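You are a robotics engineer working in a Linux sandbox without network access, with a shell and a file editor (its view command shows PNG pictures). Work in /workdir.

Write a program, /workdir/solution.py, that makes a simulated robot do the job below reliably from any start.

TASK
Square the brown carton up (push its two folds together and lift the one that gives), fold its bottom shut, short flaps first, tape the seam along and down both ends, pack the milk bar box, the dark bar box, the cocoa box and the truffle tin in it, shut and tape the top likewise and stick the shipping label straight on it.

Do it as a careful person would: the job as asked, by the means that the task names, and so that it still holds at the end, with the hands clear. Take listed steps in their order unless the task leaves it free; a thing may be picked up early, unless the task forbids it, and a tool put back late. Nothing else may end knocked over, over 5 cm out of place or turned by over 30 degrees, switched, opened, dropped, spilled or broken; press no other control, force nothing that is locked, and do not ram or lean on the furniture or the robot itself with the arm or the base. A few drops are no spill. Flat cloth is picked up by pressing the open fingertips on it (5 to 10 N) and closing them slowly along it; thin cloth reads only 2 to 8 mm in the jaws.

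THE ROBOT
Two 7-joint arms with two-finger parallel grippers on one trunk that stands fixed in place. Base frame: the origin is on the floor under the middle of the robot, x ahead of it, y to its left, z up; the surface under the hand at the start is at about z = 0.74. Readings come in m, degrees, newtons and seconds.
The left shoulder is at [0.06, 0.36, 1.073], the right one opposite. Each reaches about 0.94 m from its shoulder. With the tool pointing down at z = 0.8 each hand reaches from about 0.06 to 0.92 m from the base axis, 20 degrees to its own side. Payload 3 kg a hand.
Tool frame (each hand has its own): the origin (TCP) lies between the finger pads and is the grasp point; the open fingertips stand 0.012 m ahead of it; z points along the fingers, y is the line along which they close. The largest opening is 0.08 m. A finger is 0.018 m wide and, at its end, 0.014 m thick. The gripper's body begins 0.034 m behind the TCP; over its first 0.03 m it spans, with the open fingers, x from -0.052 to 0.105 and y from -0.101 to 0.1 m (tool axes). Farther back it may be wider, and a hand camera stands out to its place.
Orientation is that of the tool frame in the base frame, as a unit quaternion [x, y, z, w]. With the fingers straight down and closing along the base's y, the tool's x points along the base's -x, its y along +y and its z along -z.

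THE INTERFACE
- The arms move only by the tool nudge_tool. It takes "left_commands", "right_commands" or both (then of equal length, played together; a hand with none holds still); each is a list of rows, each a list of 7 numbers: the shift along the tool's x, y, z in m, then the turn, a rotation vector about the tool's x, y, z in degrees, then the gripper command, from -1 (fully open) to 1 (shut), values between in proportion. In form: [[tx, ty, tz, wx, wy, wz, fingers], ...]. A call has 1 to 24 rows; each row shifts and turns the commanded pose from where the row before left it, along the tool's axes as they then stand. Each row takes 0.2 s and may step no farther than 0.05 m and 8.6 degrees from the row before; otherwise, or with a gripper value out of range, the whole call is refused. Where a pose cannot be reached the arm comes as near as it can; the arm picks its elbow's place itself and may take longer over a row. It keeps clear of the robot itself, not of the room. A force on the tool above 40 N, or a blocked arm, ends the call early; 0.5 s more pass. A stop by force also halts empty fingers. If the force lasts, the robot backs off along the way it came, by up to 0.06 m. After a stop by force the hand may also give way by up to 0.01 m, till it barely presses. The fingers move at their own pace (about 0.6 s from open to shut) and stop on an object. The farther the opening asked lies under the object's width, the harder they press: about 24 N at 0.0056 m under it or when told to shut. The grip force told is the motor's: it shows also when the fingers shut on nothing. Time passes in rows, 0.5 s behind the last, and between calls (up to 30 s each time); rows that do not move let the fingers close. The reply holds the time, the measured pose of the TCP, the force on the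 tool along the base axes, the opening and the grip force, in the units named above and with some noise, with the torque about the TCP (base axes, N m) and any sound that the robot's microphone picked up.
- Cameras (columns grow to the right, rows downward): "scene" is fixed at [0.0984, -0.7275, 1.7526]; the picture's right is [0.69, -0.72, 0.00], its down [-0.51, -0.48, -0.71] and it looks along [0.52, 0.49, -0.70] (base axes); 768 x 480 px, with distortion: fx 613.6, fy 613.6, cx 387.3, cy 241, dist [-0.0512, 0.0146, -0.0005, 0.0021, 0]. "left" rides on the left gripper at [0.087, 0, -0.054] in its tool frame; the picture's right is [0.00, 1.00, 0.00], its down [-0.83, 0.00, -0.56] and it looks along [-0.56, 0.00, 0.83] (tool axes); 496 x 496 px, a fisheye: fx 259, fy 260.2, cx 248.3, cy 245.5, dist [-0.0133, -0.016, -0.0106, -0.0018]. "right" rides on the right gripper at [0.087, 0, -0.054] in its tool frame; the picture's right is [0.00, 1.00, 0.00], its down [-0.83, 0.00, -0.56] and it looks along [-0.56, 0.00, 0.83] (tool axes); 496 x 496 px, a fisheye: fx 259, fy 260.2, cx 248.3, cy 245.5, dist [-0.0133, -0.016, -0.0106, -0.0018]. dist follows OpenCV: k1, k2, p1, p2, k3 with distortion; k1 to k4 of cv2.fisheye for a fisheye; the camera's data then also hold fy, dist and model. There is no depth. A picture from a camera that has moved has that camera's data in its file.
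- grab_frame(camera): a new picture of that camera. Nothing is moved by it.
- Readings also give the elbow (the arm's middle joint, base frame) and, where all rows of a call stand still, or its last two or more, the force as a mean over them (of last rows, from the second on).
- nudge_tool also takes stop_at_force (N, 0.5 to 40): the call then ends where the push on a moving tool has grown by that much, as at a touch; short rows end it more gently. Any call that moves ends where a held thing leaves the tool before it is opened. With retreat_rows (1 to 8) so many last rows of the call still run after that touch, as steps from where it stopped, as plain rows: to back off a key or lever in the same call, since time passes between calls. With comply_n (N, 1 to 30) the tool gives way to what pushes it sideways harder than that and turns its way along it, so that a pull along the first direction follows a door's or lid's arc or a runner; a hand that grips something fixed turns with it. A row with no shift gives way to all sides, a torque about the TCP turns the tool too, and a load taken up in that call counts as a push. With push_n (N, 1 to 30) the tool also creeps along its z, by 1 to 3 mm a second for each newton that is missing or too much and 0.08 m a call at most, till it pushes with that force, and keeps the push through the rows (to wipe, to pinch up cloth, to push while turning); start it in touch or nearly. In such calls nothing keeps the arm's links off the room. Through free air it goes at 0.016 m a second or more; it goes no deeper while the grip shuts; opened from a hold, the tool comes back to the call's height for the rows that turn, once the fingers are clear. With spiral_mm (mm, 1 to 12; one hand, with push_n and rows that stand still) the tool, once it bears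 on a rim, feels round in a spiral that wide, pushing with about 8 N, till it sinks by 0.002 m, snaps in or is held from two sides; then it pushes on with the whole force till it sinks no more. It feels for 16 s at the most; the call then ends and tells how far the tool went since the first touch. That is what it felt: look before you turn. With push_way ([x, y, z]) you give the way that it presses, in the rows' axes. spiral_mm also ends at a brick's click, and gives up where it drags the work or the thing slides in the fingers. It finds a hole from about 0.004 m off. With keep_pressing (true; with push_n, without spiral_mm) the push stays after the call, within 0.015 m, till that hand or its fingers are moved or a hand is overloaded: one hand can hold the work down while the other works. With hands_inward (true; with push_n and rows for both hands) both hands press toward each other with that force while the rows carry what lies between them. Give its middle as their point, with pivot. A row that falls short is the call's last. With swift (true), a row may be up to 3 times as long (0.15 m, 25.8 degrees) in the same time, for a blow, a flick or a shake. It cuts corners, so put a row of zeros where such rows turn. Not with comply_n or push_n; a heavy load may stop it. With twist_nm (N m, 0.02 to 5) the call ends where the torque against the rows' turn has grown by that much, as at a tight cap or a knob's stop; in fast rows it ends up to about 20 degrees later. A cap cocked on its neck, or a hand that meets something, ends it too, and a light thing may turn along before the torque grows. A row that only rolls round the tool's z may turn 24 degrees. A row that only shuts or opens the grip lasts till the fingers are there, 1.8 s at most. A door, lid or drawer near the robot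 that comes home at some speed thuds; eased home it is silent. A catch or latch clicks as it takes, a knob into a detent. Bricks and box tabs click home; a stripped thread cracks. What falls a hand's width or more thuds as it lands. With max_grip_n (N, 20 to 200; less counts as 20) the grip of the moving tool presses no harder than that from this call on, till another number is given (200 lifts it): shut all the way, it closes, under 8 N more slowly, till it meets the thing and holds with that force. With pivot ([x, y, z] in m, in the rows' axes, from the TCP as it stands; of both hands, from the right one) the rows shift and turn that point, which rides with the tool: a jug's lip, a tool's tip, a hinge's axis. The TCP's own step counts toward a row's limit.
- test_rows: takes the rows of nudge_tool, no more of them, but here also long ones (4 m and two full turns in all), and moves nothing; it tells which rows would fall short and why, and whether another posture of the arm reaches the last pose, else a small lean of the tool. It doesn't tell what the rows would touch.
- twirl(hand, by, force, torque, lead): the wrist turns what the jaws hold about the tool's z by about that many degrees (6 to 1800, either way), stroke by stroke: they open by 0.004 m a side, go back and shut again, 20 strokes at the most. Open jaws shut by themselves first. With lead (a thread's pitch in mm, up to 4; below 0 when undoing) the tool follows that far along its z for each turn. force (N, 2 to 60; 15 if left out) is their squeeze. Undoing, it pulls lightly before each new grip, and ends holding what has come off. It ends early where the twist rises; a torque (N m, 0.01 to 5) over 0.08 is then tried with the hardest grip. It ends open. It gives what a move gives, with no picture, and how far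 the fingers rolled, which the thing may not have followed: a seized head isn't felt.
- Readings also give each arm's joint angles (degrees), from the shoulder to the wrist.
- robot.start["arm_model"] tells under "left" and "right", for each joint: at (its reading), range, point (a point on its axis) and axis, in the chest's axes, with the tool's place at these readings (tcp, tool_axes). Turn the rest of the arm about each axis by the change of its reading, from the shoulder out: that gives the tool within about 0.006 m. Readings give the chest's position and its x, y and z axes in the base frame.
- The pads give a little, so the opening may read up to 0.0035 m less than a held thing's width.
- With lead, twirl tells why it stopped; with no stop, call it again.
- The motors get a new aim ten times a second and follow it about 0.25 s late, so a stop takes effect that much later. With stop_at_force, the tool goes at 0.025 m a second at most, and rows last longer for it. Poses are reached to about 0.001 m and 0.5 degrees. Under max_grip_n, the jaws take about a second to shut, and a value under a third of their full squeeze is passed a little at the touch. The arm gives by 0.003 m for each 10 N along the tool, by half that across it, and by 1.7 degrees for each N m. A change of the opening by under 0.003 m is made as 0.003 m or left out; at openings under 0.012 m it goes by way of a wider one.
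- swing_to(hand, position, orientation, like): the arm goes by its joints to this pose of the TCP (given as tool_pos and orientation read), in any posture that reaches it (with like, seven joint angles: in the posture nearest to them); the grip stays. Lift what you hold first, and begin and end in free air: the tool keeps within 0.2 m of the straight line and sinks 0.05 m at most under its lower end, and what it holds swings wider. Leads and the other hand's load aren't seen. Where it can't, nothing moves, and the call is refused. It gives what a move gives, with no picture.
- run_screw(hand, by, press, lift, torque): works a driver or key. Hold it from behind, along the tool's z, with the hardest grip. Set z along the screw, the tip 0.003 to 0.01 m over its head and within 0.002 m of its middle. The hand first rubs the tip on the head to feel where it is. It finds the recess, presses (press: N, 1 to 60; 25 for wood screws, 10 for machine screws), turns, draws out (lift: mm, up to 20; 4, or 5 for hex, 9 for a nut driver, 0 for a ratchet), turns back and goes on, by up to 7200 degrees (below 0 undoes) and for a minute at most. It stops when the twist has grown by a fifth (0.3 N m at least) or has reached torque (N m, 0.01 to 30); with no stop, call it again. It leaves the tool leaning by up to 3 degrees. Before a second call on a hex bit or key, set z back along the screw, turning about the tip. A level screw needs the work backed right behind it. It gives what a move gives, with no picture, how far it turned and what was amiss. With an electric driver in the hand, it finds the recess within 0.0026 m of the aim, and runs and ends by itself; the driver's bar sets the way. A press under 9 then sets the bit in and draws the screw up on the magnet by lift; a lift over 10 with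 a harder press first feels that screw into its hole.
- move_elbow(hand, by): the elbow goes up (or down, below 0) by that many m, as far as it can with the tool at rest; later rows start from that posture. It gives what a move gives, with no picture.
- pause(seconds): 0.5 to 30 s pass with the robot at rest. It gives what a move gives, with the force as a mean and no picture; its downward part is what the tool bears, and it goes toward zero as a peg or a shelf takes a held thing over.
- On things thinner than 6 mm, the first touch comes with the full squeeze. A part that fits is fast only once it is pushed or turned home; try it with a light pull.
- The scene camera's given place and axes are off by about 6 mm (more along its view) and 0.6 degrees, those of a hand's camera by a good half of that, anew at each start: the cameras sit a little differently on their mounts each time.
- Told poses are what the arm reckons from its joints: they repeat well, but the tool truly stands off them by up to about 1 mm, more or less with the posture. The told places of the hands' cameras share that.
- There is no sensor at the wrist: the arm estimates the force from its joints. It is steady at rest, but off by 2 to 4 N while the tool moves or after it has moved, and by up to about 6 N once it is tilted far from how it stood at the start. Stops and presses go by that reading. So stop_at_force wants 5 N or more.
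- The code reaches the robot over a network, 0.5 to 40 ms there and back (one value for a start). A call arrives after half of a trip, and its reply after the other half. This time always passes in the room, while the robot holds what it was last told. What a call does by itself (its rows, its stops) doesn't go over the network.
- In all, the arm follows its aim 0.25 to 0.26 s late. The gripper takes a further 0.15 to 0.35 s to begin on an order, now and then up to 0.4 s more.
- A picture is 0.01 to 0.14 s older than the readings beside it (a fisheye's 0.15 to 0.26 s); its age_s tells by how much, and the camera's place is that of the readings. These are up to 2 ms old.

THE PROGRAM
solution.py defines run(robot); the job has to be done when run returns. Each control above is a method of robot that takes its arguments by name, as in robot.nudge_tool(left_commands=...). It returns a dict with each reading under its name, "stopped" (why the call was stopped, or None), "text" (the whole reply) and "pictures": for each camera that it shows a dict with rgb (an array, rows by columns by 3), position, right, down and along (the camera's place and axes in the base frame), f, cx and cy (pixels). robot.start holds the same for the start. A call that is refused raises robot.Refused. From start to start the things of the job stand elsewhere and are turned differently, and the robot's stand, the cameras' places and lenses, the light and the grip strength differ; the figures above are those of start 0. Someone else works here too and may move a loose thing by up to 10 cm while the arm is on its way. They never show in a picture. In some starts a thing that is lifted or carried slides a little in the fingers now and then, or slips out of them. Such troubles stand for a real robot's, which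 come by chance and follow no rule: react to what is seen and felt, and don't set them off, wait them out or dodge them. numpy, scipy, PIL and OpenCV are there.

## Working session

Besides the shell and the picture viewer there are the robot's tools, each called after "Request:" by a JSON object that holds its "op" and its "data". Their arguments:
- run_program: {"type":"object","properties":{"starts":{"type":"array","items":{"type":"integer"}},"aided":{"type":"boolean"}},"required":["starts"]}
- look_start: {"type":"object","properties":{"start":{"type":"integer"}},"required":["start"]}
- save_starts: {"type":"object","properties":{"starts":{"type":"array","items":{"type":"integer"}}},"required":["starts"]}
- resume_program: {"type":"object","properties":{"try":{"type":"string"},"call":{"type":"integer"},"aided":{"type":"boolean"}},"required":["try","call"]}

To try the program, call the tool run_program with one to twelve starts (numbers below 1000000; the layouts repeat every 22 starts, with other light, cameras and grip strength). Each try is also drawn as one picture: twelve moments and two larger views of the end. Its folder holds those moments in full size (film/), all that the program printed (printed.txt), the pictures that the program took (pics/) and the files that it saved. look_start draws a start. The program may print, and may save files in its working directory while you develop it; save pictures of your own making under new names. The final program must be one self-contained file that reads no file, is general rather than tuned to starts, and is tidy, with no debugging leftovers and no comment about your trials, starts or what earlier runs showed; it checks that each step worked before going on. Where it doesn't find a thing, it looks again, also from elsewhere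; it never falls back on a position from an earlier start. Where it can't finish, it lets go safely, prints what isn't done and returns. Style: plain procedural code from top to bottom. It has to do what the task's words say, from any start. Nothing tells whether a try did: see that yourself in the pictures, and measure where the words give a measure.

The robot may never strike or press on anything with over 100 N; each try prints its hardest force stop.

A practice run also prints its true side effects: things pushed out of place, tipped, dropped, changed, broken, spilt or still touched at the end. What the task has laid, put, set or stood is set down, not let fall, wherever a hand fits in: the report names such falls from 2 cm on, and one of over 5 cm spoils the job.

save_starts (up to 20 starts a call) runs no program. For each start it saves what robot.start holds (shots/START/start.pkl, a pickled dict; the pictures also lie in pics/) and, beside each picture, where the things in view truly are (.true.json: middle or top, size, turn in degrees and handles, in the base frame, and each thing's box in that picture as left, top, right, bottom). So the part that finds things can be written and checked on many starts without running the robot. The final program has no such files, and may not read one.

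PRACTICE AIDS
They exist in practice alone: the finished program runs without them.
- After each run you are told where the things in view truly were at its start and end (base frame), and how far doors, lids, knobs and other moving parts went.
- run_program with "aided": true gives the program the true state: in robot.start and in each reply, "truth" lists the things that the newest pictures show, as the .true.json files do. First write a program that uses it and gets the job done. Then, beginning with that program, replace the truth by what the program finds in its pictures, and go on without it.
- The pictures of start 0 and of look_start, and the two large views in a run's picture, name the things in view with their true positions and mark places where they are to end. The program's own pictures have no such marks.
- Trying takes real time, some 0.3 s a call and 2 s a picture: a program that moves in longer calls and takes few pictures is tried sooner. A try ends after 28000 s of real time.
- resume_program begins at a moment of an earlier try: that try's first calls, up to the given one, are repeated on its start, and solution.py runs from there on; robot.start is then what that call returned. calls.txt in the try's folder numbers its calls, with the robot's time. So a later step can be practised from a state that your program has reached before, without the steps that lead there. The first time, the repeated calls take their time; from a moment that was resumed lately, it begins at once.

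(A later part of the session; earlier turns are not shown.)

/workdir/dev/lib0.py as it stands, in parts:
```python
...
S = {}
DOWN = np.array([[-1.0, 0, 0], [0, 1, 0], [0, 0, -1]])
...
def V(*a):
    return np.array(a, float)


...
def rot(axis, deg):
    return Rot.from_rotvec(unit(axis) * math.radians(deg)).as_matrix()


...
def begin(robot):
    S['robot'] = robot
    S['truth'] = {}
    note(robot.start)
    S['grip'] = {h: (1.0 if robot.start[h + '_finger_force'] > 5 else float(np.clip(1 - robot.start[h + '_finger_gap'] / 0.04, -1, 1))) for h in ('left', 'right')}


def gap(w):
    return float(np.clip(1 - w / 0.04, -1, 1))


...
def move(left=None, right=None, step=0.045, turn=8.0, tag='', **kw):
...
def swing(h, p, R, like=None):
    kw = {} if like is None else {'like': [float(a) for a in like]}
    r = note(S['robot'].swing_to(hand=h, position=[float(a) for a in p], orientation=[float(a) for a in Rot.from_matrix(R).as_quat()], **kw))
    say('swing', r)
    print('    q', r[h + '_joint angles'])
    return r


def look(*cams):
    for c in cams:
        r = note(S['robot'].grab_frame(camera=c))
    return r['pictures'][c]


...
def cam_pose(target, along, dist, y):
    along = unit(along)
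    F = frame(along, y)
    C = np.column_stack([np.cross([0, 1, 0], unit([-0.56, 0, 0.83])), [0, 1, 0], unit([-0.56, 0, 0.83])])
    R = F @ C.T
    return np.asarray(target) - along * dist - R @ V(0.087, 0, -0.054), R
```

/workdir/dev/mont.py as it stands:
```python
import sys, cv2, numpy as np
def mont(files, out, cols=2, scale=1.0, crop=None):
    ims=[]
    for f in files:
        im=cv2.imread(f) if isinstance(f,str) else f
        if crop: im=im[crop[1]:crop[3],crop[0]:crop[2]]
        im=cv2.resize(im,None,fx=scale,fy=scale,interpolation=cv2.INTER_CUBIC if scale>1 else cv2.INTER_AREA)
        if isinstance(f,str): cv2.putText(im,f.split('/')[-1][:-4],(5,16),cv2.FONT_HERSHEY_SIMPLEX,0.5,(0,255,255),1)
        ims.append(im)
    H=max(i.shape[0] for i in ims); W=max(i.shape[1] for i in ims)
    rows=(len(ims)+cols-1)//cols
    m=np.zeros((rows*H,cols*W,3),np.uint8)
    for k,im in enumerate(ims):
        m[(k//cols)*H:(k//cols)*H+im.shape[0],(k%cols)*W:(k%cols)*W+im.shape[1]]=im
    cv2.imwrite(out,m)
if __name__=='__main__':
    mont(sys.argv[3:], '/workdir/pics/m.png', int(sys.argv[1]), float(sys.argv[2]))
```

View /workdir/pics/m.png

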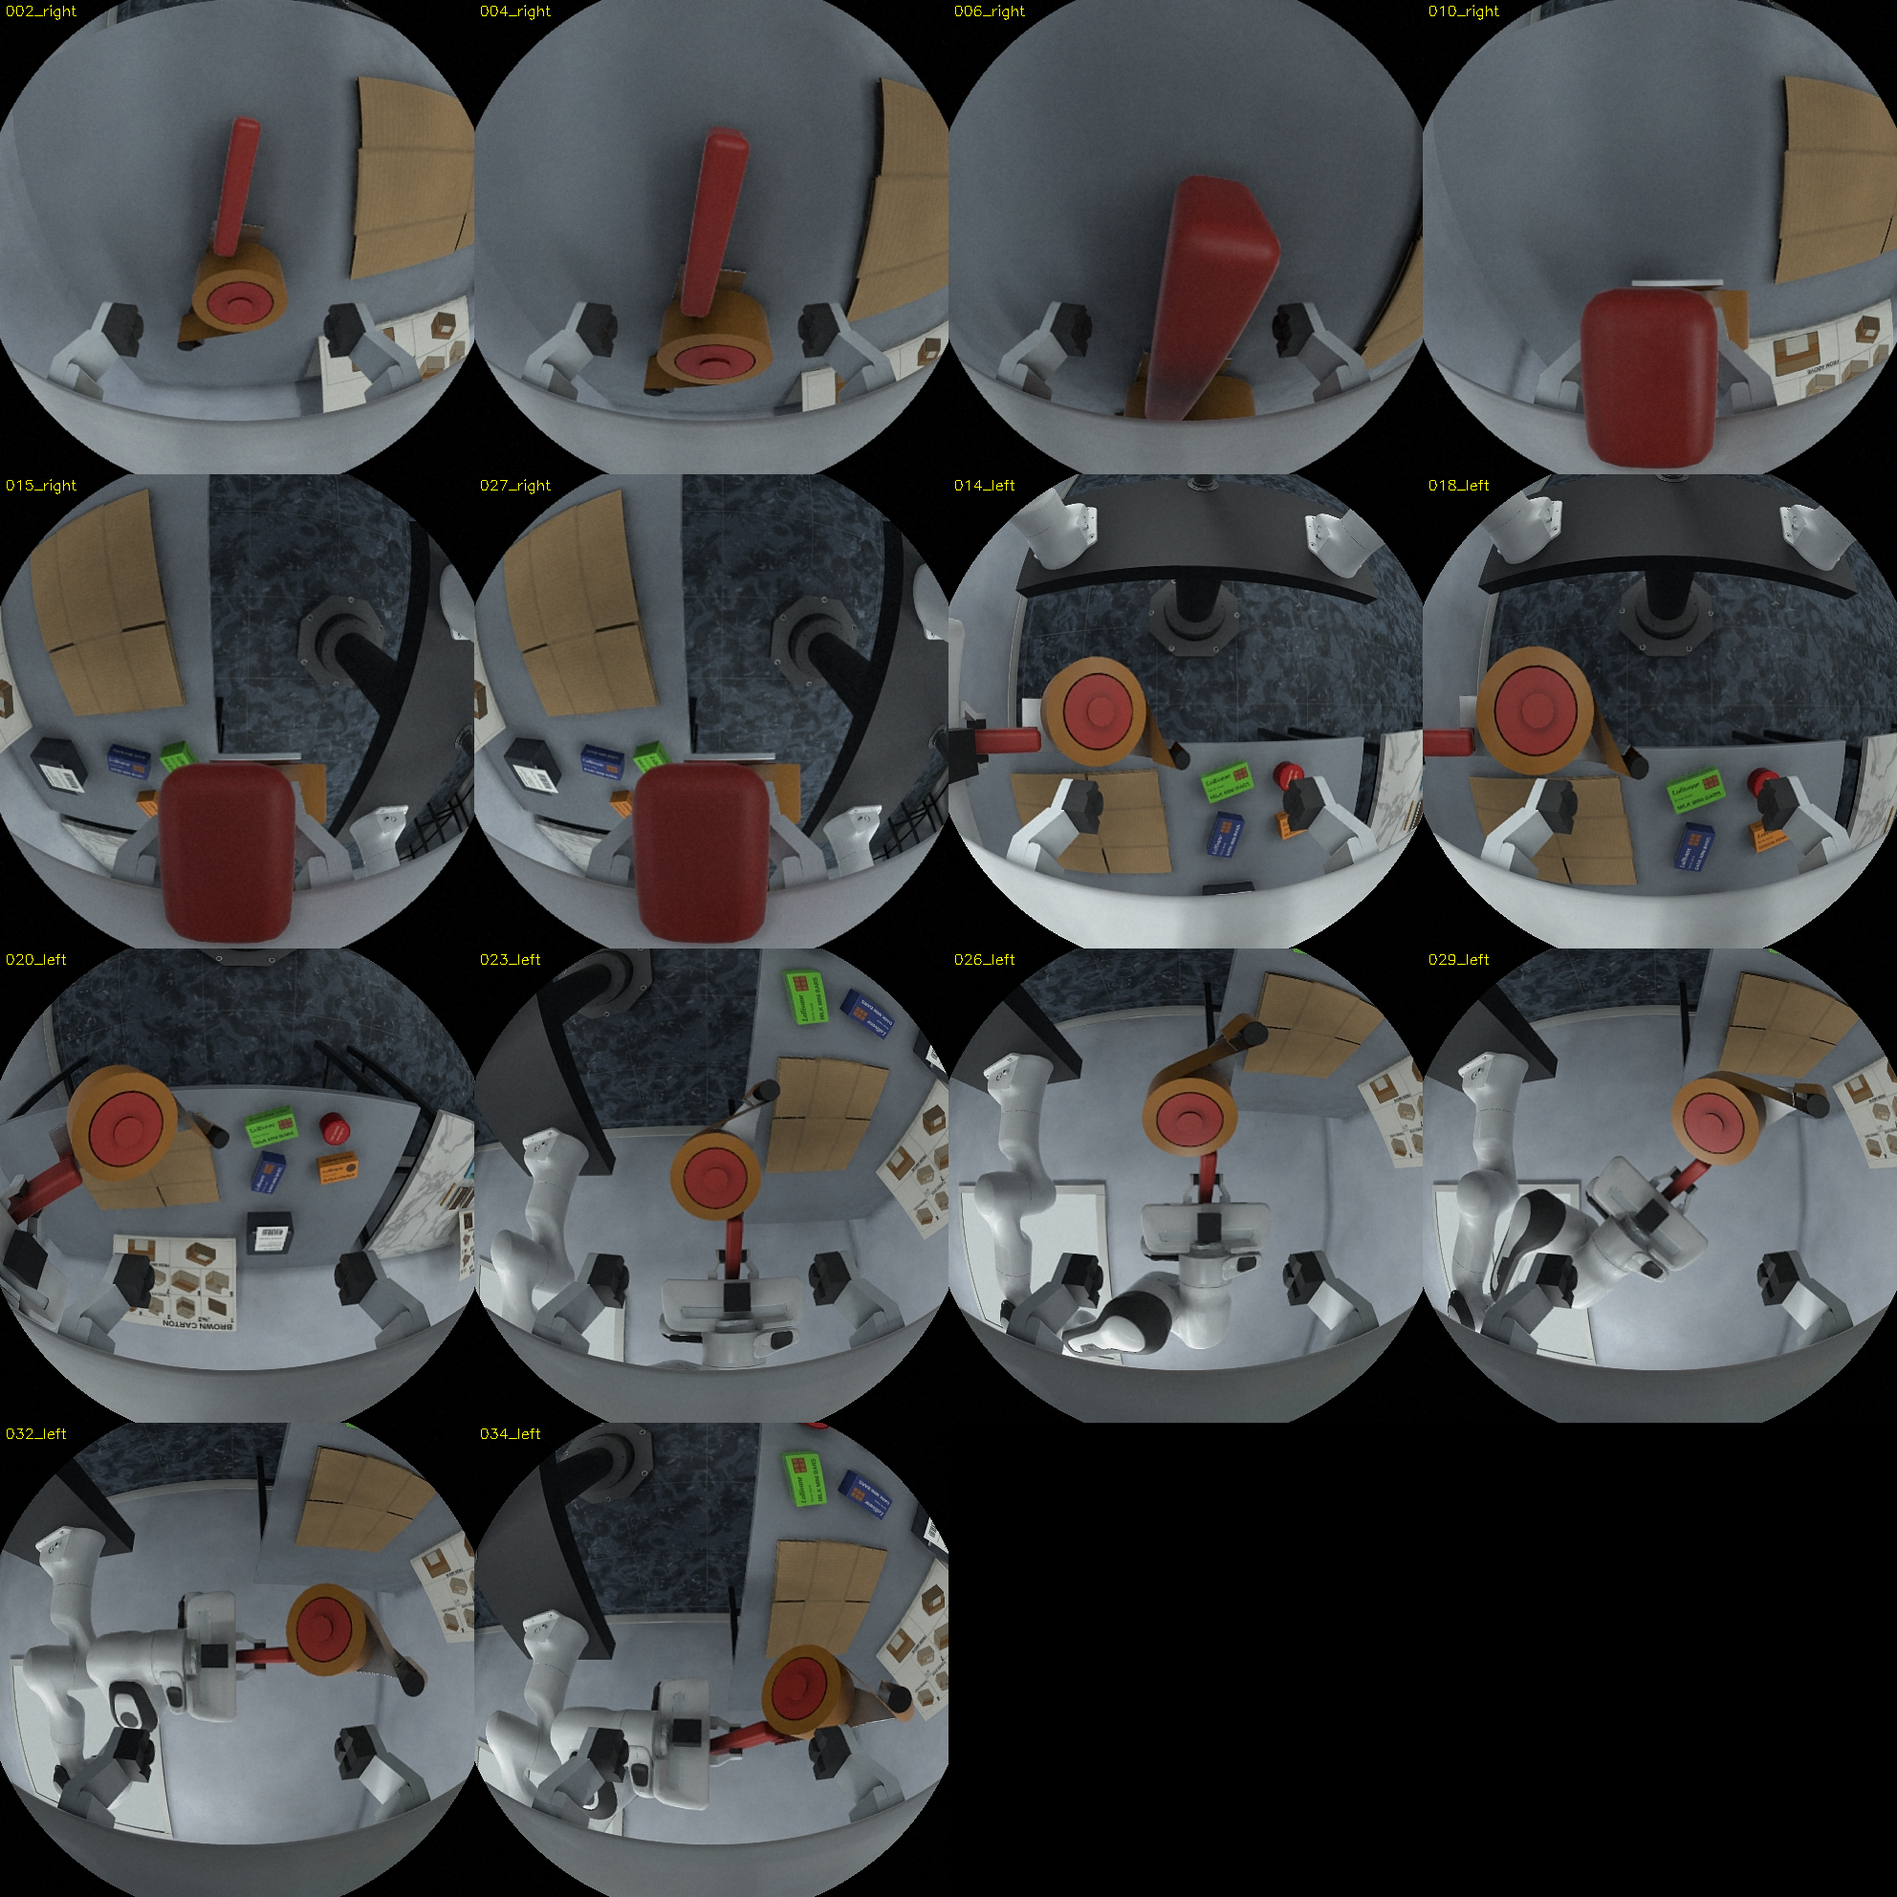

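```bash
cd /workdir/runs/003_start11/pics; python3 -c "
import sys; sys.path.insert(0,'/workdir/dev')
from mont import mont
import cv2,numpy as np
L=[('018_left.png',(200,290)),('023_left.png',(290,165)),('026_left.png',(300,100)),('029_left.png',(395,155)),('032_left.png',(420,255)),('034_left.png',(425,290))]
ims=[]
for f,(x,y) in L:
    im=cv2.imread(f); im=cv2.copyMakeBorder(im,60,60,60,60,0)[y+10:y+110,x+10:x+110]
    im=(255*(im/255.)**0.65).astype(np.uint8)
    ims.append(im)
mont(ims,'/workdir/pics/m.png',3,6)
"
```

```text
(no output)
```

View /workdir/pics/m.png

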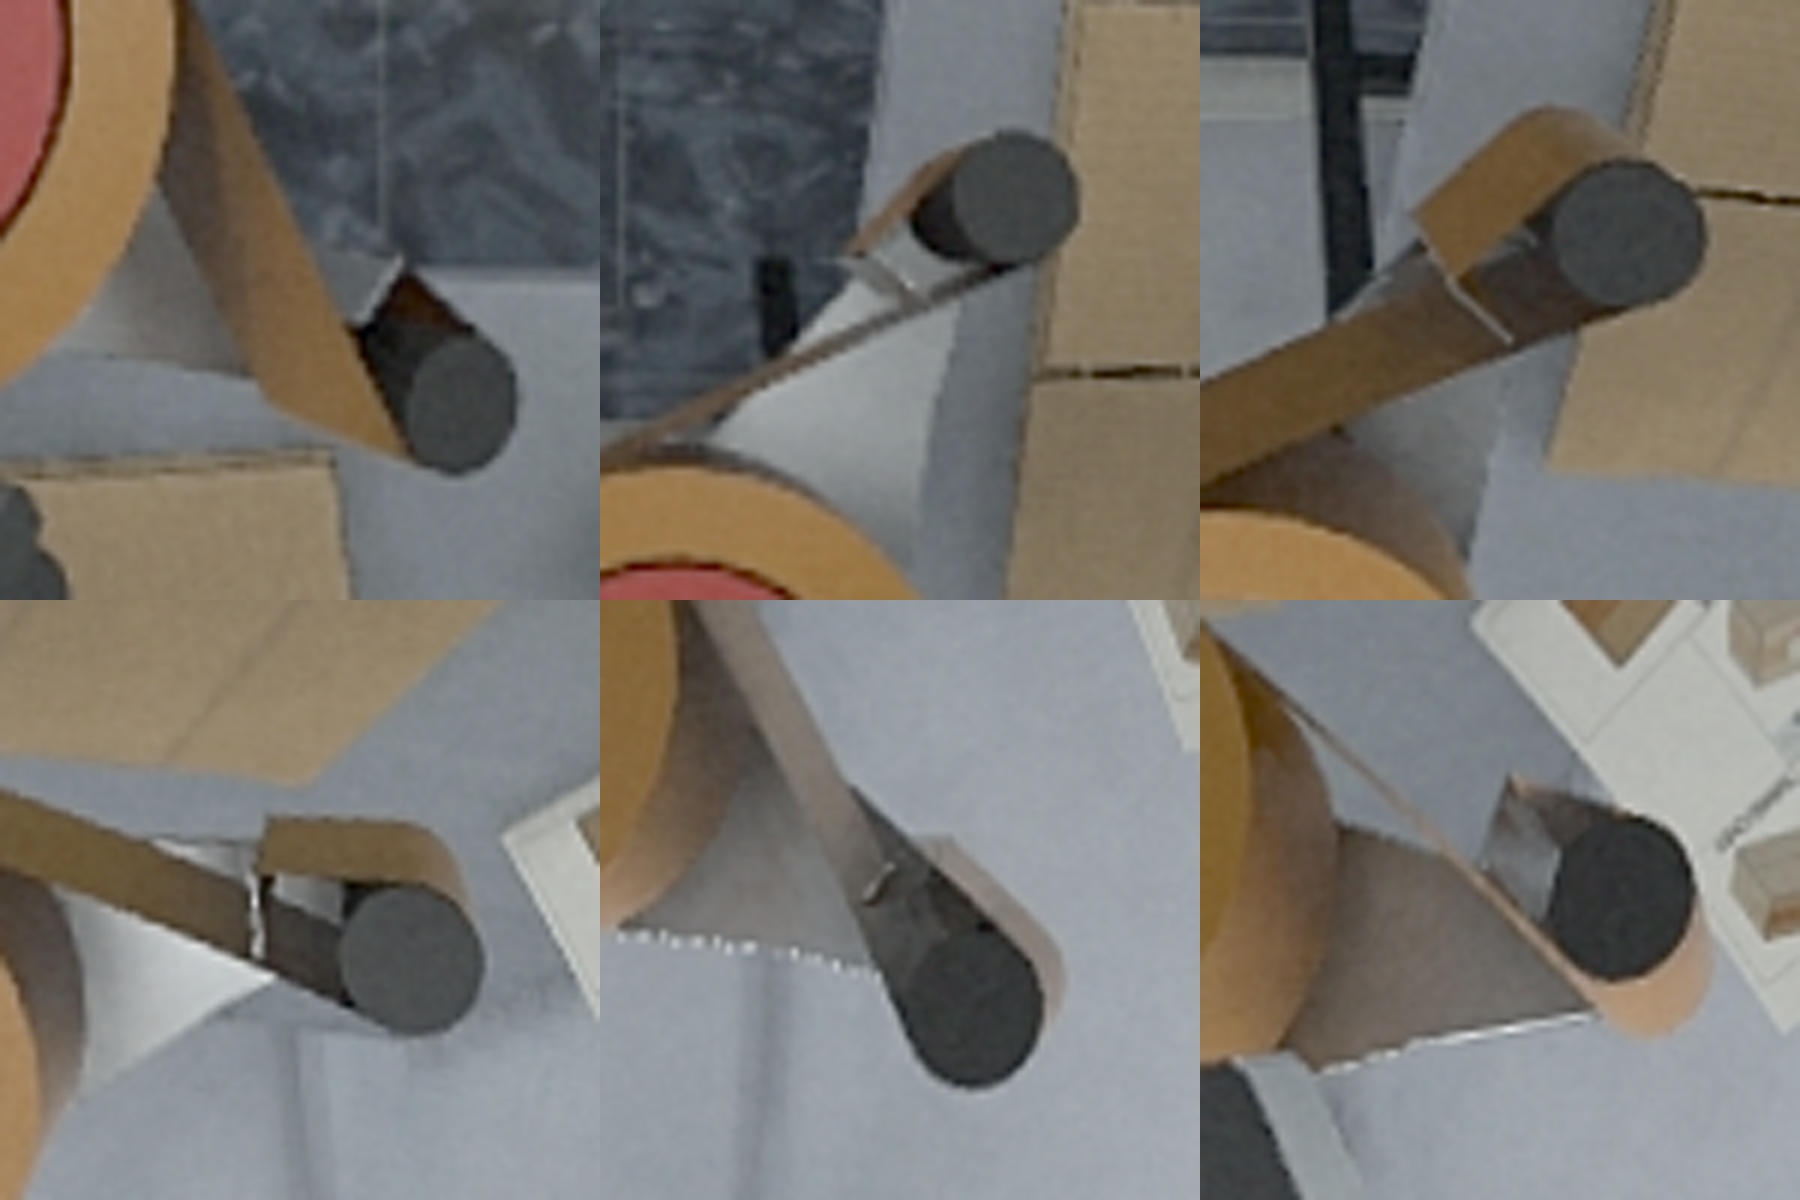

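```bash
cd /workdir/dev && cat > cam.py << 'EOF'
import json, numpy as np, cv2
def load(f):
    c=json.load(open(f[:-4]+'.json'))
    for k in ('position','right','down','along','dist'): c[k]=np.array(c[k],float)
    c['rgb']=cv2.imread(f)[:,:,::-1].copy()
    return c
def project(c,P):
    d=np.asarray(P,float)-c['position']
    x,y,z=d@c['right'],d@c['down'],d@c['along']
    k=c['dist']
    if c['model']=='fisheye':
        r=np.hypot(x,y)+1e-12; t=np.arctan2(r,z); t2=t*t
        s=t*(1+t2*(k[0]+t2*(k[1]+t2*(k[2]+t2*k[3]))))/r
        u,v=x*s,y*s
        bad=t>1.25
    else:
        bad=z<0.02; z=np.maximum(z,0.02)
        a,b=x/z,y/z; r2=a*a+b*b; s=1+r2*(k[0]+r2*(k[1]+r2*k[4]))
        u=a*s+2*k[2]*a*b+k[3]*(r2+2*a*a); v=b*s+k[2]*(r2+2*b*b)+2*k[3]*a*b
        bad=bad|(r2>2)
    return np.stack([np.where(bad,-1e3,c['f']*u+c['cx']),np.where(bad,-1e3,c['fy']*v+c['cy'])],-1)
def ray(c,uv):
    uv=np.asarray(uv,float)
    u=(uv[...,0]-c['cx'])/c['f']; v=(uv[...,1]-c['cy'])/c['fy']; k=c['dist']
    if c['model']=='fisheye':
        r=np.hypot(u,v)+1e-12; t=r.copy()
        for _ in range(12):
            t2=t*t; t=np.minimum(r/(1+t2*(k[0]+t2*(k[1]+t2*(k[2]+t2*k[3])))),1.4)
        x,y,z=np.sin(t)*u/r,np.sin(t)*v/r,np.cos(t)
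    else:
        a,b=u.copy(),v.copy()
        for _ in range(10):
            r2=a*a+b*b; s=1+r2*(k[0]+r2*(k[1]+r2*k[4]))
            a,b=(u-2*k[2]*a*b-k[3]*(r2+2*a*a))/s,(v-k[2]*(r2+2*b*b)-2*k[3]*a*b)/s
        n=np.sqrt(a*a+b*b+1); x,y,z=a/n,b/n,1/n
    return x[...,None]*c['right']+y[...,None]*c['down']+z[...,None]*c['along']
def hit(c,uv,p0,n=(0,0,1)):
    d=ray(c,uv); n=np.array(n,float)
    t=((np.asarray(p0)-c['position'])@n)/(d@n)
    return c['position']+d*t[...,None]
def ortho(c,o,ax,ay,xr,yr,res,grid=0.0,gamma=1.0):
    xs=np.arange(xr[0],xr[1],res); ys=np.arange(yr[1],yr[0],-res)
    P=np.asarray(o)+xs[None,:,None]*np.asarray(ax)+ys[:,None,None]*np.asarray(ay)
    uv=project(c,P).astype(np.float32)
    im=cv2.remap(c['rgb'],uv[...,0],uv[...,1],cv2.INTER_CUBIC)[:,:,::-1].copy()
    im=(255*(im/255.)**gamma).astype(np.uint8)
    if grid:
        ov=im.copy()
        for x in np.arange(np.ceil(xr[0]/grid),xr[1]/grid)*grid:
            u=int(round((x-xr[0])/res)); cv2.line(ov,(u,0),(u,im.shape[0]),(255,255,0),1)
            cv2.putText(im,'%d'%round(x*1000),(u+1,12),cv2.FONT_HERSHEY_SIMPLEX,0.4,(0,255,255),1);cv2.putText(ov,'%d'%round(x*1000),(u+1,12),cv2.FONT_HERSHEY_SIMPLEX,0.4,(0,255,255),1)
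        for y in np.arange(np.ceil(yr[0]/grid),yr[1]/grid)*grid:
            v=int(round((yr[1]-y)/res)); cv2.line(ov,(0,v),(im.shape[1],v),(255,255,0),1)
            cv2.putText(im,'%d'%round(y*1000),(1,v-2),cv2.FONT_HERSHEY_SIMPLEX,0.4,(0,255,255),1);cv2.putText(ov,'%d'%round(y*1000),(1,v-2),cv2.FONT_HERSHEY_SIMPLEX,0.4,(0,255,255),1)
        im=cv2.addWeighted(im,0.7,ov,0.3,0)
    return im
def tri(cs,uvs):
    A=np.zeros((3,3));b=np.zeros(3)
    for c,uv in zip(cs,uvs):
        d=ray(c,np.array(uv,float)); Q=np.eye(3)-np.outer(d,d); A+=Q; b+=Q@c['position']
    return np.linalg.solve(A,b)
EOF
cat > e3.py << 'EOF'

def run(robot):
    begin(robot)
    T = S['truth']['red tape gun']
    print(T)
    c = V(*T['centre']); hd = V(*T['handles'][0])
    G = rot(Z, T['yaw'])
    nose = c + G @ V(0.135, -0.04, 0.025)
    for tgt, al, d, y in ((c, -Z, 0.22, Y), (nose, V(0, 0, -1), 0.115, -X), (nose, V(0.7, 0, -1), 0.11, Y), (nose, V(0.5, -0.7, -1), 0.11, V(1, 0.6, 0)), (nose, V(0.3, 0.7, -1), 0.11, V(-1, 0.4, 0)),
                          (c + G @ V(-0.04, 0, 0.025), V(0, 0, -1), 0.13, -X), (c, V(0, 1, -0.6), 0.17, -X), (c, V(0, -1, -0.8), 0.17, X)):
        p, R = cam_pose(tgt, al, d, y)
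        print(p)
        move(right=[(S['right'][0] * V(1, 1, 0) + V(-0.03, 0, 0.92), S['right'][1]), (V(p[0] - 0.03, p[1], 0.92), R), (p, R)], tag='cam')
        look('right')
EOF
cat lib0.py e3.py > ../solution.py
```

```text
(no output)
```

Request:
{"op": "run_program", "data": {"starts": [6], "aided": true}}

```text
start 6: the program ran to its end; ended at 26 s after 17 calls; force stops 0; side effects: none; picture: runs/004_start6/film.png
truly, at the start (base frame, m): brown carton middle [0.726, -0.138, 0.742], turned -97.0 degrees; milk bar box middle [0.606, 0.102, 0.758], turned 65.0 degrees; brown carton inside top [0.682, -0.133, 0.818], turned -97.0 degrees; dark bar box middle [0.747, 0.096, 0.758], turned -97.0 degrees; cocoa box middle [0.744, 0.204, 0.758], turned 2.0 degrees; truffle tin middle [0.602, 0.218, 0.758], turned -46.0 degrees; shipping label middle [0.888, 0.114, 0.815], turned -103.0 degrees; brown carton back bottom flap middle [0.62, -0.277, 0.751], turned to 0.0 degrees (shut 90.0, open 0.0); brown carton back wall middle [0.709, -0.287, 0.751], turned to 178.0 degrees (shut 90.0, open 0.0); brown carton front bottom flap middle [0.638, -0.128, 0.742], turned to 0.0 degrees (shut 90.0, open 0.0); brown carton left bottom flap middle [0.646, -0.094, 0.748], turned to 0.0 degrees (shut 90.0, open 0.0); brown carton left wall middle [0.73, -0.103, 0.748], turned to 2.0 degrees (shut 90.0, open 0.0); brown carton back top flap middle [0.797, -0.298, 0.751], turned to 0.0 degrees (shut 90.0, open 0.0); brown carton front top flap middle [0.814, -0.149, 0.742], turned to 0.0 degrees (shut 90.0, open 0.0); brown carton left top flap middle [0.815, -0.113, 0.748], turned to 0.0 degrees (shut 90.0, open 0.0); red tape gun middle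 [0.76, -0.475, 0.769], turned 3.0 degrees
truly, at the end (base frame, m): brown carton middle [0.726, -0.138, 0.742], turned -97.0 degrees; milk bar box middle [0.606, 0.102, 0.758], turned 65.0 degrees; brown carton inside top [0.682, -0.133, 0.818], turned -97.0 degrees; dark bar box middle [0.747, 0.096, 0.758], turned -97.0 degrees; cocoa box middle [0.744, 0.204, 0.758], turned 2.0 degrees; truffle tin middle [0.602, 0.218, 0.758], turned -46.0 degrees; shipping label middle [0.888, 0.114, 0.815], turned -103.0 degrees; red tape gun middle [0.76, -0.475, 0.769], turned 3.0 degrees; brown carton back top flap middle [0.797, -0.298, 0.751], turned to 0.0 degrees (shut 90.0, open 0.0); brown carton back wall middle [0.709, -0.287, 0.751], turned to 178.0 degrees (shut 90.0, open 0.0); brown carton back bottom flap middle [0.62, -0.277, 0.751], turned to 0.0 degrees (shut 90.0, open 0.0); brown carton front top flap middle [0.814, -0.149, 0.742], turned to 0.0 degrees (shut 90.0, open 0.0); brown carton left top flap middle [0.815, -0.113, 0.748], turned to 0.0 degrees (shut 90.0, open 0.0); carton leaflet middle [1.087, -0.293, 0.873], turned -84.0 degrees; brown carton front bottom flap middle [0.638, -0.128, 0.742], turned to 0.0 degrees (shut 90.0, open 0.0); brown carton left wall middle [0.73, -0.103, 0.748], turned to 2.0 degrees (shut 90.0, open 0.0)
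truly, parts that move: brown carton back bottom flap turns from 90 (shut) to 0 (open) degrees: 0 at the start, 0 to 0 on the way, 0 at the end; brown carton back wall turns from 90 (shut) to 0 (open) degrees: 178 at the start, 178 to 178 on the way, 178 at the end; brown carton front bottom flap turns from 90 (shut) to 0 (open) degrees: 0 at the start, 0 to 0 on the way, 0 at the end; brown carton left bottom flap turns from 90 (shut) to 0 (open) degrees: 0 at the start, 0 to 0 on the way, 0 at the end; brown carton left wall turns from 90 (shut) to 0 (open) degrees: 2 at the start, 2 to 2 on the way, 2 at the end; brown carton back top flap turns from 90 (shut) to 0 (open) degrees: 0 at the start, 0 to 0 on the way, 0 at the end; brown carton front top flap turns from 90 (shut) to 0 (open) degrees: 0 at the start, 0 to 0 on the way, 0 at the end; brown carton left top flap turns from 90 (shut) to 0 (open) degrees: 0 at the start, 0 to 0 on the way, 0 at the end
{'name': 'red tape gun', 'centre': [0.76, -0.475, 0.769], 'size': [0.307, 0.125, 0.058], 'yaw': 3.0, 'tilt': 0, 'foot_top_z': [0.74, 0.798], 'handles': [[0.668, -0.496, 0.769]]}
[ 0.8019 -0.475   0.8956]
cam t=2.9 | l [0.4968 0.2593 1.082 ] F[ 0.1 -0.2 -0.1] gap 0.0799/0 | r [ 0.7485 -0.4381  0.9199] F[ 0.6 -2.   0.5] gap 0.0799/0
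    >> right hand out of reach, approached as far as the arm can: row 9 (row 9: the arm is stretched; short by 0.044 m and 5.0 degrees)
[ 0.8969 -0.466   0.8156]
cam t=5.0 | l [0.4965 0.2597 1.082 ] F[-0.1 -0.4 -0.5] gap 0.0799/0 | r [ 0.7653 -0.4471  0.9197] F[-0.2 -1.7  0.6] gap 0.0799/0
    >> right hand out of reach, approached as far as the arm can: row 6 (row 6: the arm is stretched; short by 0.015 m and 7.0 degrees)
[ 0.9217 -0.5079  0.8316]
cam t=6.7 | l [0.4968 0.2593 1.082 ] F[ 0.9  0.1 -0.7] gap 0.0799/0 | r [ 0.8034 -0.4742  0.9206] F[ 0.1  1.1 -1.4] gap 0.0799/0
    >> right hand out of reach, approached as far as the arm can: row 4 (row 4: the arm is stretched; short by 0.011 m and 2.0 degrees)
[ 0.907  -0.5264  0.8339]
cam t=9.9 | l [0.4966 0.2595 1.082 ] F[0.1 0.9 0. ] gap 0.0799/0 | r [ 0.8634 -0.5202  0.9185] F[ 0.8  0.2 -0.7] gap 0.0799/0
    >> right hand out of reach, approached as far as the arm can: row 11 (row 11: the arm is stretched; short by 0.014 m and 8.0 degrees)
[ 0.9053 -0.4861  0.8326]
cam t=13.3 | l [0.4969 0.2592 1.0819] F[ 0.4 -0.1  0.4] gap 0.0799/0 | r [ 0.8647 -0.4941  0.92  ] F[-0.4 -0.4 -1.3] gap 0.0799/0
    >> right hand out of reach, approached as far as the arm can: row 13 (row 13: the arm is stretched; short by 0.003 m and 3.0 degrees)
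[ 0.7201 -0.4352  0.8306]
cam t=16.6 | l [0.4969 0.2597 1.082 ] F[0.4 0.1 0.8] gap 0.0799/0 | r [ 0.7213 -0.4335  0.8303] F[-1.9  0.9 -1.8] gap 0.0799/0
[ 0.76   -0.5191  0.8443]
cam t=19.9 | l [0.4969 0.2598 1.082 ] F[ 0.7 -0.4 -1. ] gap 0.0799/0 | r [ 0.7597 -0.5197  0.8443] F[-0.8 -1.1  2.6] gap 0.0799/0
[ 0.76   -0.4414  0.8496]
cam t=25.2 | l [0.4965 0.2595 1.0821] F[-0.5  0.2 -1.3] gap 0.0799/0 | r [ 0.7292 -0.4443  0.9202] F[-1.6  0.1 -0.8] gap 0.0799/0
cam t=26.3 | l [0.4963 0.2596 1.0821] F[-0.2 -0.7  0.1] gap 0.0799/0 | r [ 0.7594 -0.4408  0.8502] F[-1.4  0.7 -0.3] gap 0.0799/0
```

```bash
cd /workdir/runs/004_start6/pics; ls *.png | tr '\n' ' '; python3 -c "
import sys,glob; sys.path.insert(0,'/workdir/dev')
from cam import *; from mont import mont
fs=sorted(glob.glob('*_right.png'))[1:]
a=np.radians(3); ax=np.array([np.cos(a),np.sin(a),0]); ay=np.array([-np.sin(a),np.cos(a),0])
ims=[]
for f,z in ((fs[5],0.794),(fs[5],0.783),(fs[3],0.794),(fs[4],0.794),(fs[4],0.742),(fs[6],0.742)):
    c=load(f); ims.append(ortho(c,[0.76,-0.475,z],ax,ay,(-0.17,0.17),(-0.08,0.08),0.00035,0.02,0.7))
mont(ims,'/workdir/pics/m.png',2,1)
"
```

```text
000_left.png 000_right.png 000_scene.png 002_right.png 004_right.png 007_right.png 009_right.png 012_right.png 014_right.png 017_right.png 021_right.png 
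```

View /workdir/pics/m.png

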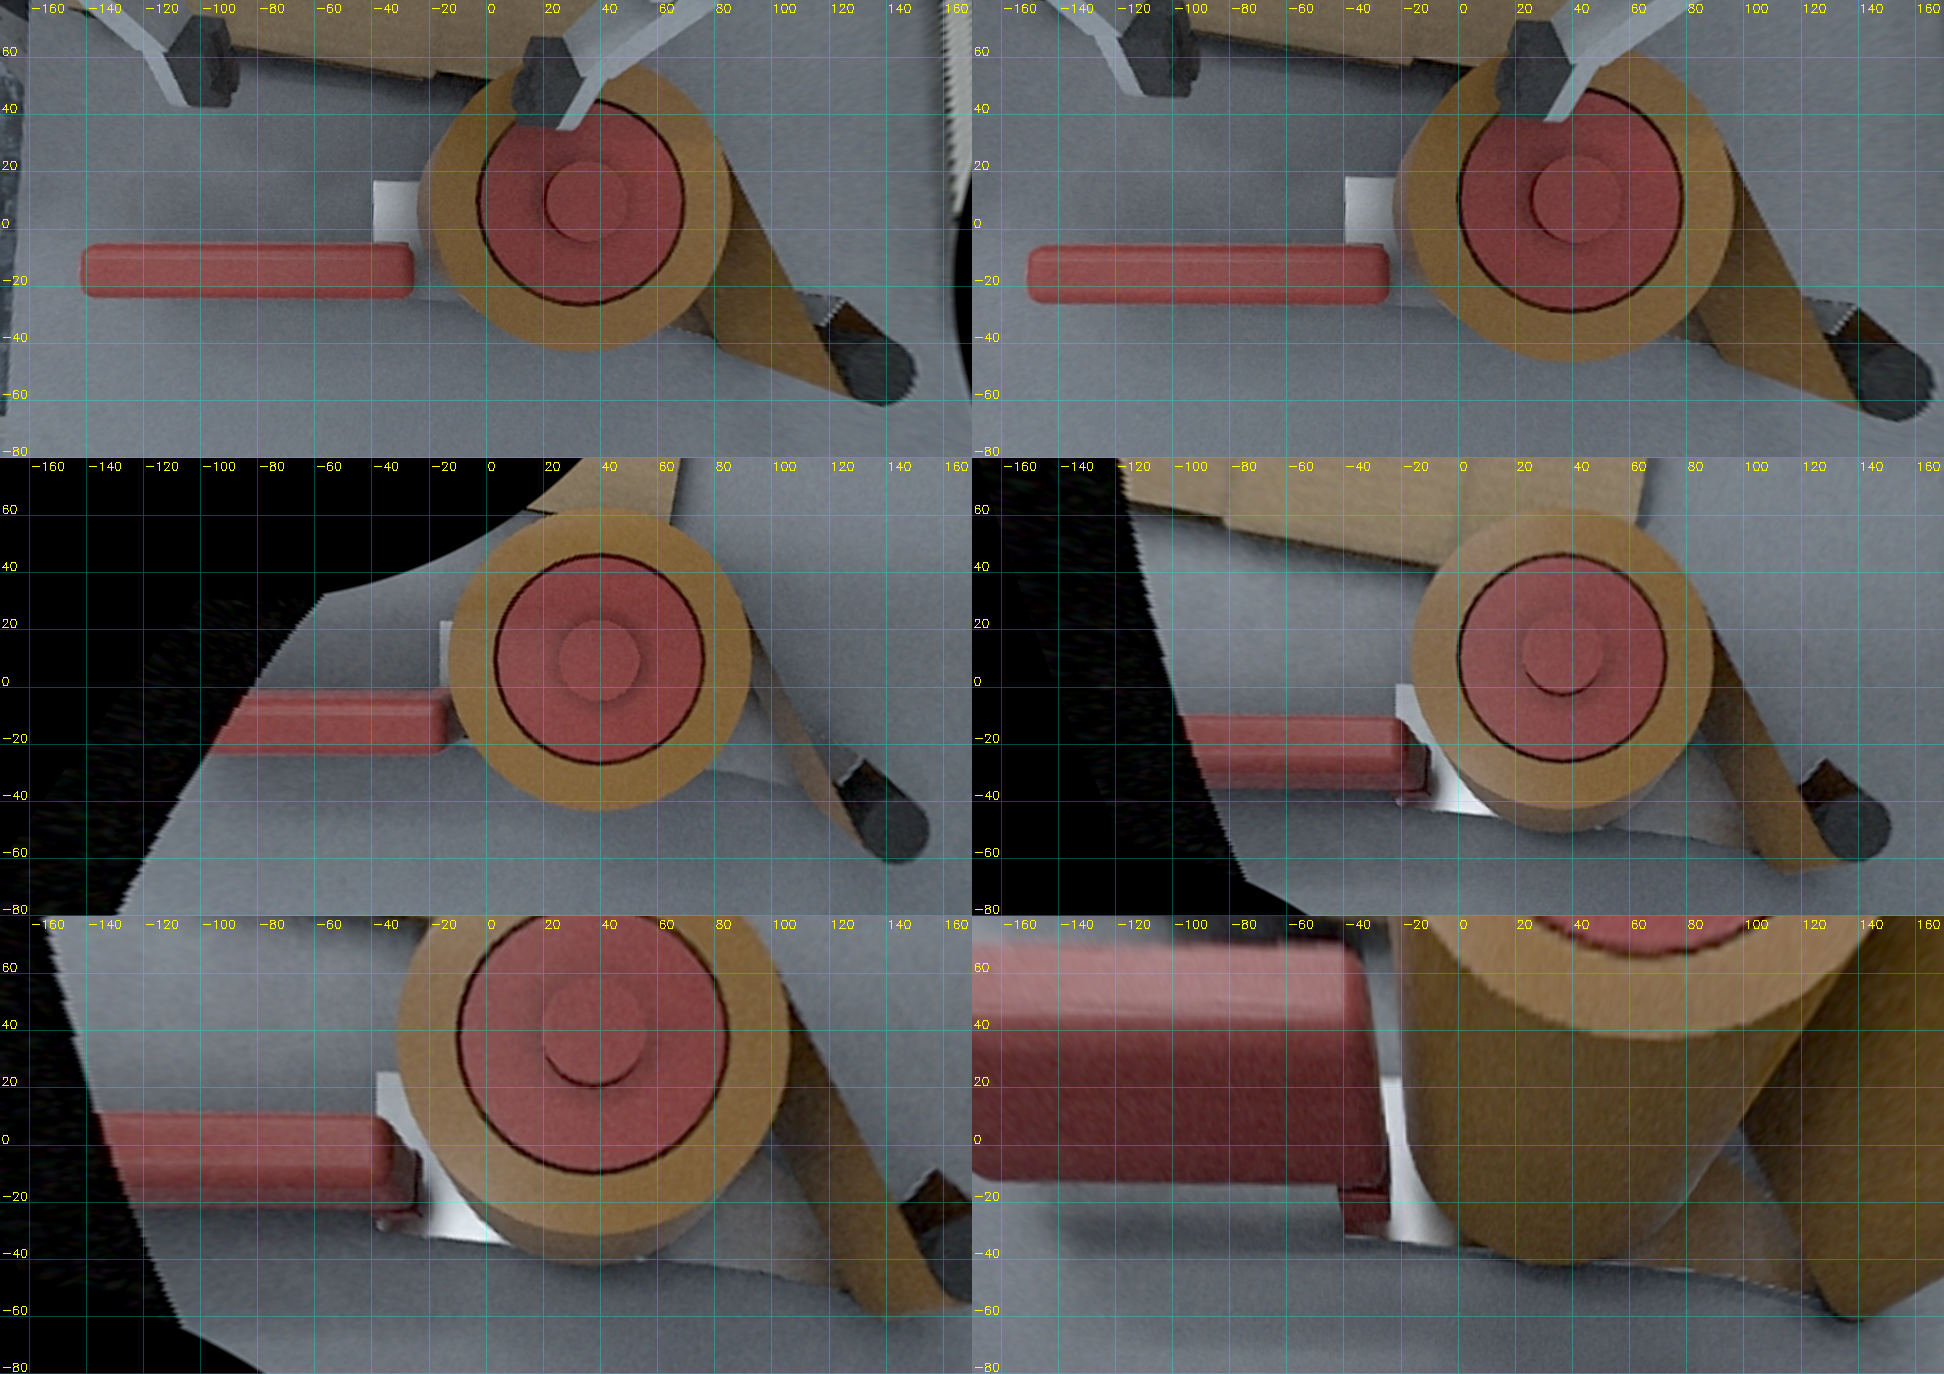

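```bash
cd /workdir/dev && cat > e4.py << 'EOF'

def run(robot):
    begin(robot)
    p = V(0.5, -0.2, 1.05)
    cp, cR = cam_pose(p + V(0, 0, 0.07), V(0, -1, 0), 0.33, V(1, 0, 0))
    move(right=[(p, DOWN)], left=[(V(0.5, 0.25, 1.15), DOWN), (cp, cR)], tag='cam')
    for a in (0, 90, -90, 180):
        if a == 180: 
            move(right=[(p, rot(Z, -150) @ DOWN), (p, rot(Z, -180) @ DOWN)])
        elif a == -90:
            move(right=[(p, DOWN), (p, rot(Z, a) @ DOWN, 1.0)])
        else:
            move(right=[(p, rot(Z, a) @ DOWN)])
        look('left')
        print('POSE', S['last']['right_tool_pos'], S['last']['right_orientation'])
    p = V(0.5, -0.1, 1.12)
    for a in (-90, 0):
        move(right=[(p, rot(Z, a) @ DOWN, gap(0.04))])
        look('left')
        print('POSE', S['last']['right_tool_pos'], S['last']['right_orientation'])
    move(right=[(V(0.5, -0.12, 1.12), rot(X, 90) @ DOWN, -1)])
    look('left')
    print('POSE', S['last']['right_tool_pos'], S['last']['right_orientation'])
EOF
cat lib0.py e4.py > ../solution.py
```

```text
(no output)
```

Request:
{"op": "run_program", "data": {"starts": [11]}}

```text
start 11: the program ran to its end; ended at 25 s after 15 calls; force stops 0; side effects: none; picture: runs/005_start11/film.png
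truly, at the start (base frame, m): brown carton middle [0.724, -0.2, 0.742], turned -84.0 degrees; milk bar box middle [0.609, 0.029, 0.758], turned 110.0 degrees; brown carton inside top [0.679, -0.204, 0.818], turned -84.0 degrees; dark bar box middle [0.73, 0.03, 0.758], turned 166.0 degrees; cocoa box middle [0.711, 0.191, 0.758], turned 106.0 degrees; truffle tin middle [0.608, 0.157, 0.758], turned -12.0 degrees; shipping label middle [0.909, 0.049, 0.815], turned -90.0 degrees; brown carton back bottom flap middle [0.65, -0.358, 0.751], turned to 0.0 degrees (shut 90.0, open 0.0); brown carton back wall middle [0.739, -0.349, 0.751], turned to 178.0 degrees (shut 90.0, open 0.0); brown carton front bottom flap middle [0.635, -0.208, 0.742], turned to 0.0 degrees (shut 90.0, open 0.0); brown carton left bottom flap middle [0.636, -0.173, 0.748], turned to 0.0 degrees (shut 90.0, open 0.0); brown carton left wall middle [0.72, -0.165, 0.748], turned to 2.0 degrees (shut 90.0, open 0.0); brown carton back top flap middle [0.827, -0.34, 0.751], turned to 0.0 degrees (shut 90.0, open 0.0); brown carton front top flap middle [0.812, -0.191, 0.742], turned to 0.0 degrees (shut 90.0, open 0.0); brown carton left top flap middle [0.805, -0.156, 0.748], turned to 0.0 degrees (shut 90.0, open 0.0); red tape gun middle [0.819, -0.595, 0.769], turned -14.0 degrees
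truly, at the end (base frame, m): brown carton middle [0.724, -0.2, 0.742], turned -84.0 degrees; milk bar box middle [0.609, 0.029, 0.758], turned 110.0 degrees; brown carton inside top [0.679, -0.204, 0.818], turned -84.0 degrees; dark bar box middle [0.73, 0.03, 0.758], turned 166.0 degrees; cocoa box middle [0.711, 0.191, 0.758], turned 106.0 degrees; truffle tin middle [0.608, 0.157, 0.758], turned -12.0 degrees; shipping label middle [0.909, 0.049, 0.815], turned -90.0 degrees; brown carton left bottom flap middle [0.636, -0.173, 0.748], turned to 0.0 degrees (shut 90.0, open 0.0); brown carton front bottom flap middle [0.635, -0.208, 0.742], turned to 0.0 degrees (shut 90.0, open 0.0); brown carton left wall middle [0.72, -0.165, 0.748], turned to 2.0 degrees (shut 90.0, open 0.0)
truly, parts that move: brown carton back bottom flap turns from 90 (shut) to 0 (open) degrees: 0 at the start, 0 to 0 on the way, 0 at the end; brown carton back wall turns from 90 (shut) to 0 (open) degrees: 178 at the start, 178 to 178 on the way, 178 at the end; brown carton front bottom flap turns from 90 (shut) to 0 (open) degrees: 0 at the start, 0 to 0 on the way, 0 at the end; brown carton left bottom flap turns from 90 (shut) to 0 (open) degrees: 0 at the start, 0 to 0 on the way, 0 at the end; brown carton left wall turns from 90 (shut) to 0 (open) degrees: 2 at the start, 2 to 2 on the way, 2 at the end; brown carton back top flap turns from 90 (shut) to 0 (open) degrees: 0 at the start, 0 to 0 on the way, 0 at the end; brown carton front top flap turns from 90 (shut) to 0 (open) degrees: 0 at the start, 0 to 0 on the way, 0 at the end; brown carton left top flap turns from 90 (shut) to 0 (open) degrees: 0 at the start, 0 to 0 on the way, 0 at the end
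cam t=4.1 | l [0.4993 0.0364 1.1629] F[-2.4  4.8  2.2] gap 0.0800/0 | r [ 0.4997 -0.2     1.0504] F[ 0.4  0.5 -1.5] gap 0.0800/0
 t=4.8 | l [0.4994 0.0365 1.1628] F[-2.6  4.2  2. ] gap 0.0800/0 | r [ 0.4998 -0.2     1.0504] F[ 0.5  0.5 -1.6] gap 0.0800/0
POSE [0.4998, -0.2, 1.0504] [0.001, 1.0, 0.0, 0.001]
 t=7.7 | l [0.4994 0.0365 1.1627] F[-2.6  4.3  2.4] gap 0.0800/0 | r [ 0.5    -0.1996  1.05  ] F[ 1.   0.  -1.1] gap 0.0800/0
POSE [0.5, -0.1996, 1.05] [0.708, -0.706, 0.0, 0.001]
 t=13.0 | l [0.4994 0.0364 1.1627] F[-3.2  4.3  2.5] gap 0.0800/0 | r [ 0.5002 -0.2005  1.0494] F[-1.7 -0.4  1. ] gap 0.0000/16
POSE [0.5002, -0.2005, 1.0494] [0.709, 0.705, -0.001, -0.002]
 t=16.3 | l [0.4994 0.0364 1.1627] F[-3.   4.2  2.7] gap 0.0800/0 | r [ 0.4991 -0.2     1.0514] F[-0.4 -0.8 -0.6] gap 0.0000/17
    >> right hand out of reach, approached as far as the arm can: row 9 (row 9: joint 2, 7 at its end (1 is at the shoulder); short by 0.001 m and 5.0 degrees)
POSE [0.4991, -0.2, 1.0514] [0.97, 0.242, -0.001, -0.001]
 t=19.1 | l [0.4994 0.0365 1.1628] F[-4.2  4.   2.3] gap 0.0800/0 | r [ 0.5006 -0.101   1.119 ] F[ 0.5 -0.3 -0.4] gap 0.0400/0
POSE [0.5006, -0.101, 1.119] [0.708, 0.706, 0.001, -0.001]
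 t=22.0 | l [0.4994 0.0364 1.1628] F[-3.2  5.2  2.5] gap 0.0800/0 | r [ 0.5007 -0.1002  1.1211] F[-1.  -0.7 -0.8] gap 0.0400/0
POSE [0.5007, -0.1002, 1.1211] [-0.003, 1.0, 0.001, 0.0]
 t=24.9 | l [0.499  0.0366 1.1629] F[-2.8  4.8  2.3] gap 0.0800/0 | r [ 0.4986 -0.1189  1.1198] F[-3.3  3.3  1. ] gap 0.0800/0
POSE [0.4986, -0.1189, 1.1198] [0.0, 0.708, 0.706, 0.004]
```

```bash
cd /workdir/runs/005_start11/pics; ls *.png | tr '\n' ' '; python3 -c "
import sys,glob,re; sys.path.insert(0,'/workdir/dev')
from cam import *; from mont import mont
from scipy.spatial.transform import Rotation as Rot
fs=sorted(glob.glob('*_left.png'))[1:]
P=[eval('('+l[5:].replace('] [','],[')+')') for l in open('../printed.txt') if l.startswith('POSE')]
ims=[]
for k,axi in ((0,0),(1,1),(2,1),(4,1),(5,0)):
    c=load(fs[k]); p=np.array(P[k][0]); R=Rot.from_quat(P[k][1]).as_matrix()
    ims.append(ortho(c,p,R[:,axi],-R[:,2],(-0.13,0.13),(-0.03,0.26),0.0004,0.02,0.8))
c=load(fs[6]); p=np.array(P[6][0]); R=Rot.from_quat(P[6][1]).as_matrix()
ims.append(ortho(c,p-0.045*R[:,2],R[:,0],R[:,1],(-0.13,0.13),(-0.145,0.145),0.0004,0.02,0.8))
mont(ims,'/workdir/pics/m.png',3,1)
"
```

```text
000_left.png 000_right.png 000_scene.png 003_left.png 006_left.png 009_left.png 011_left.png 014_left.png 016_left.png 019_left.png 
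```

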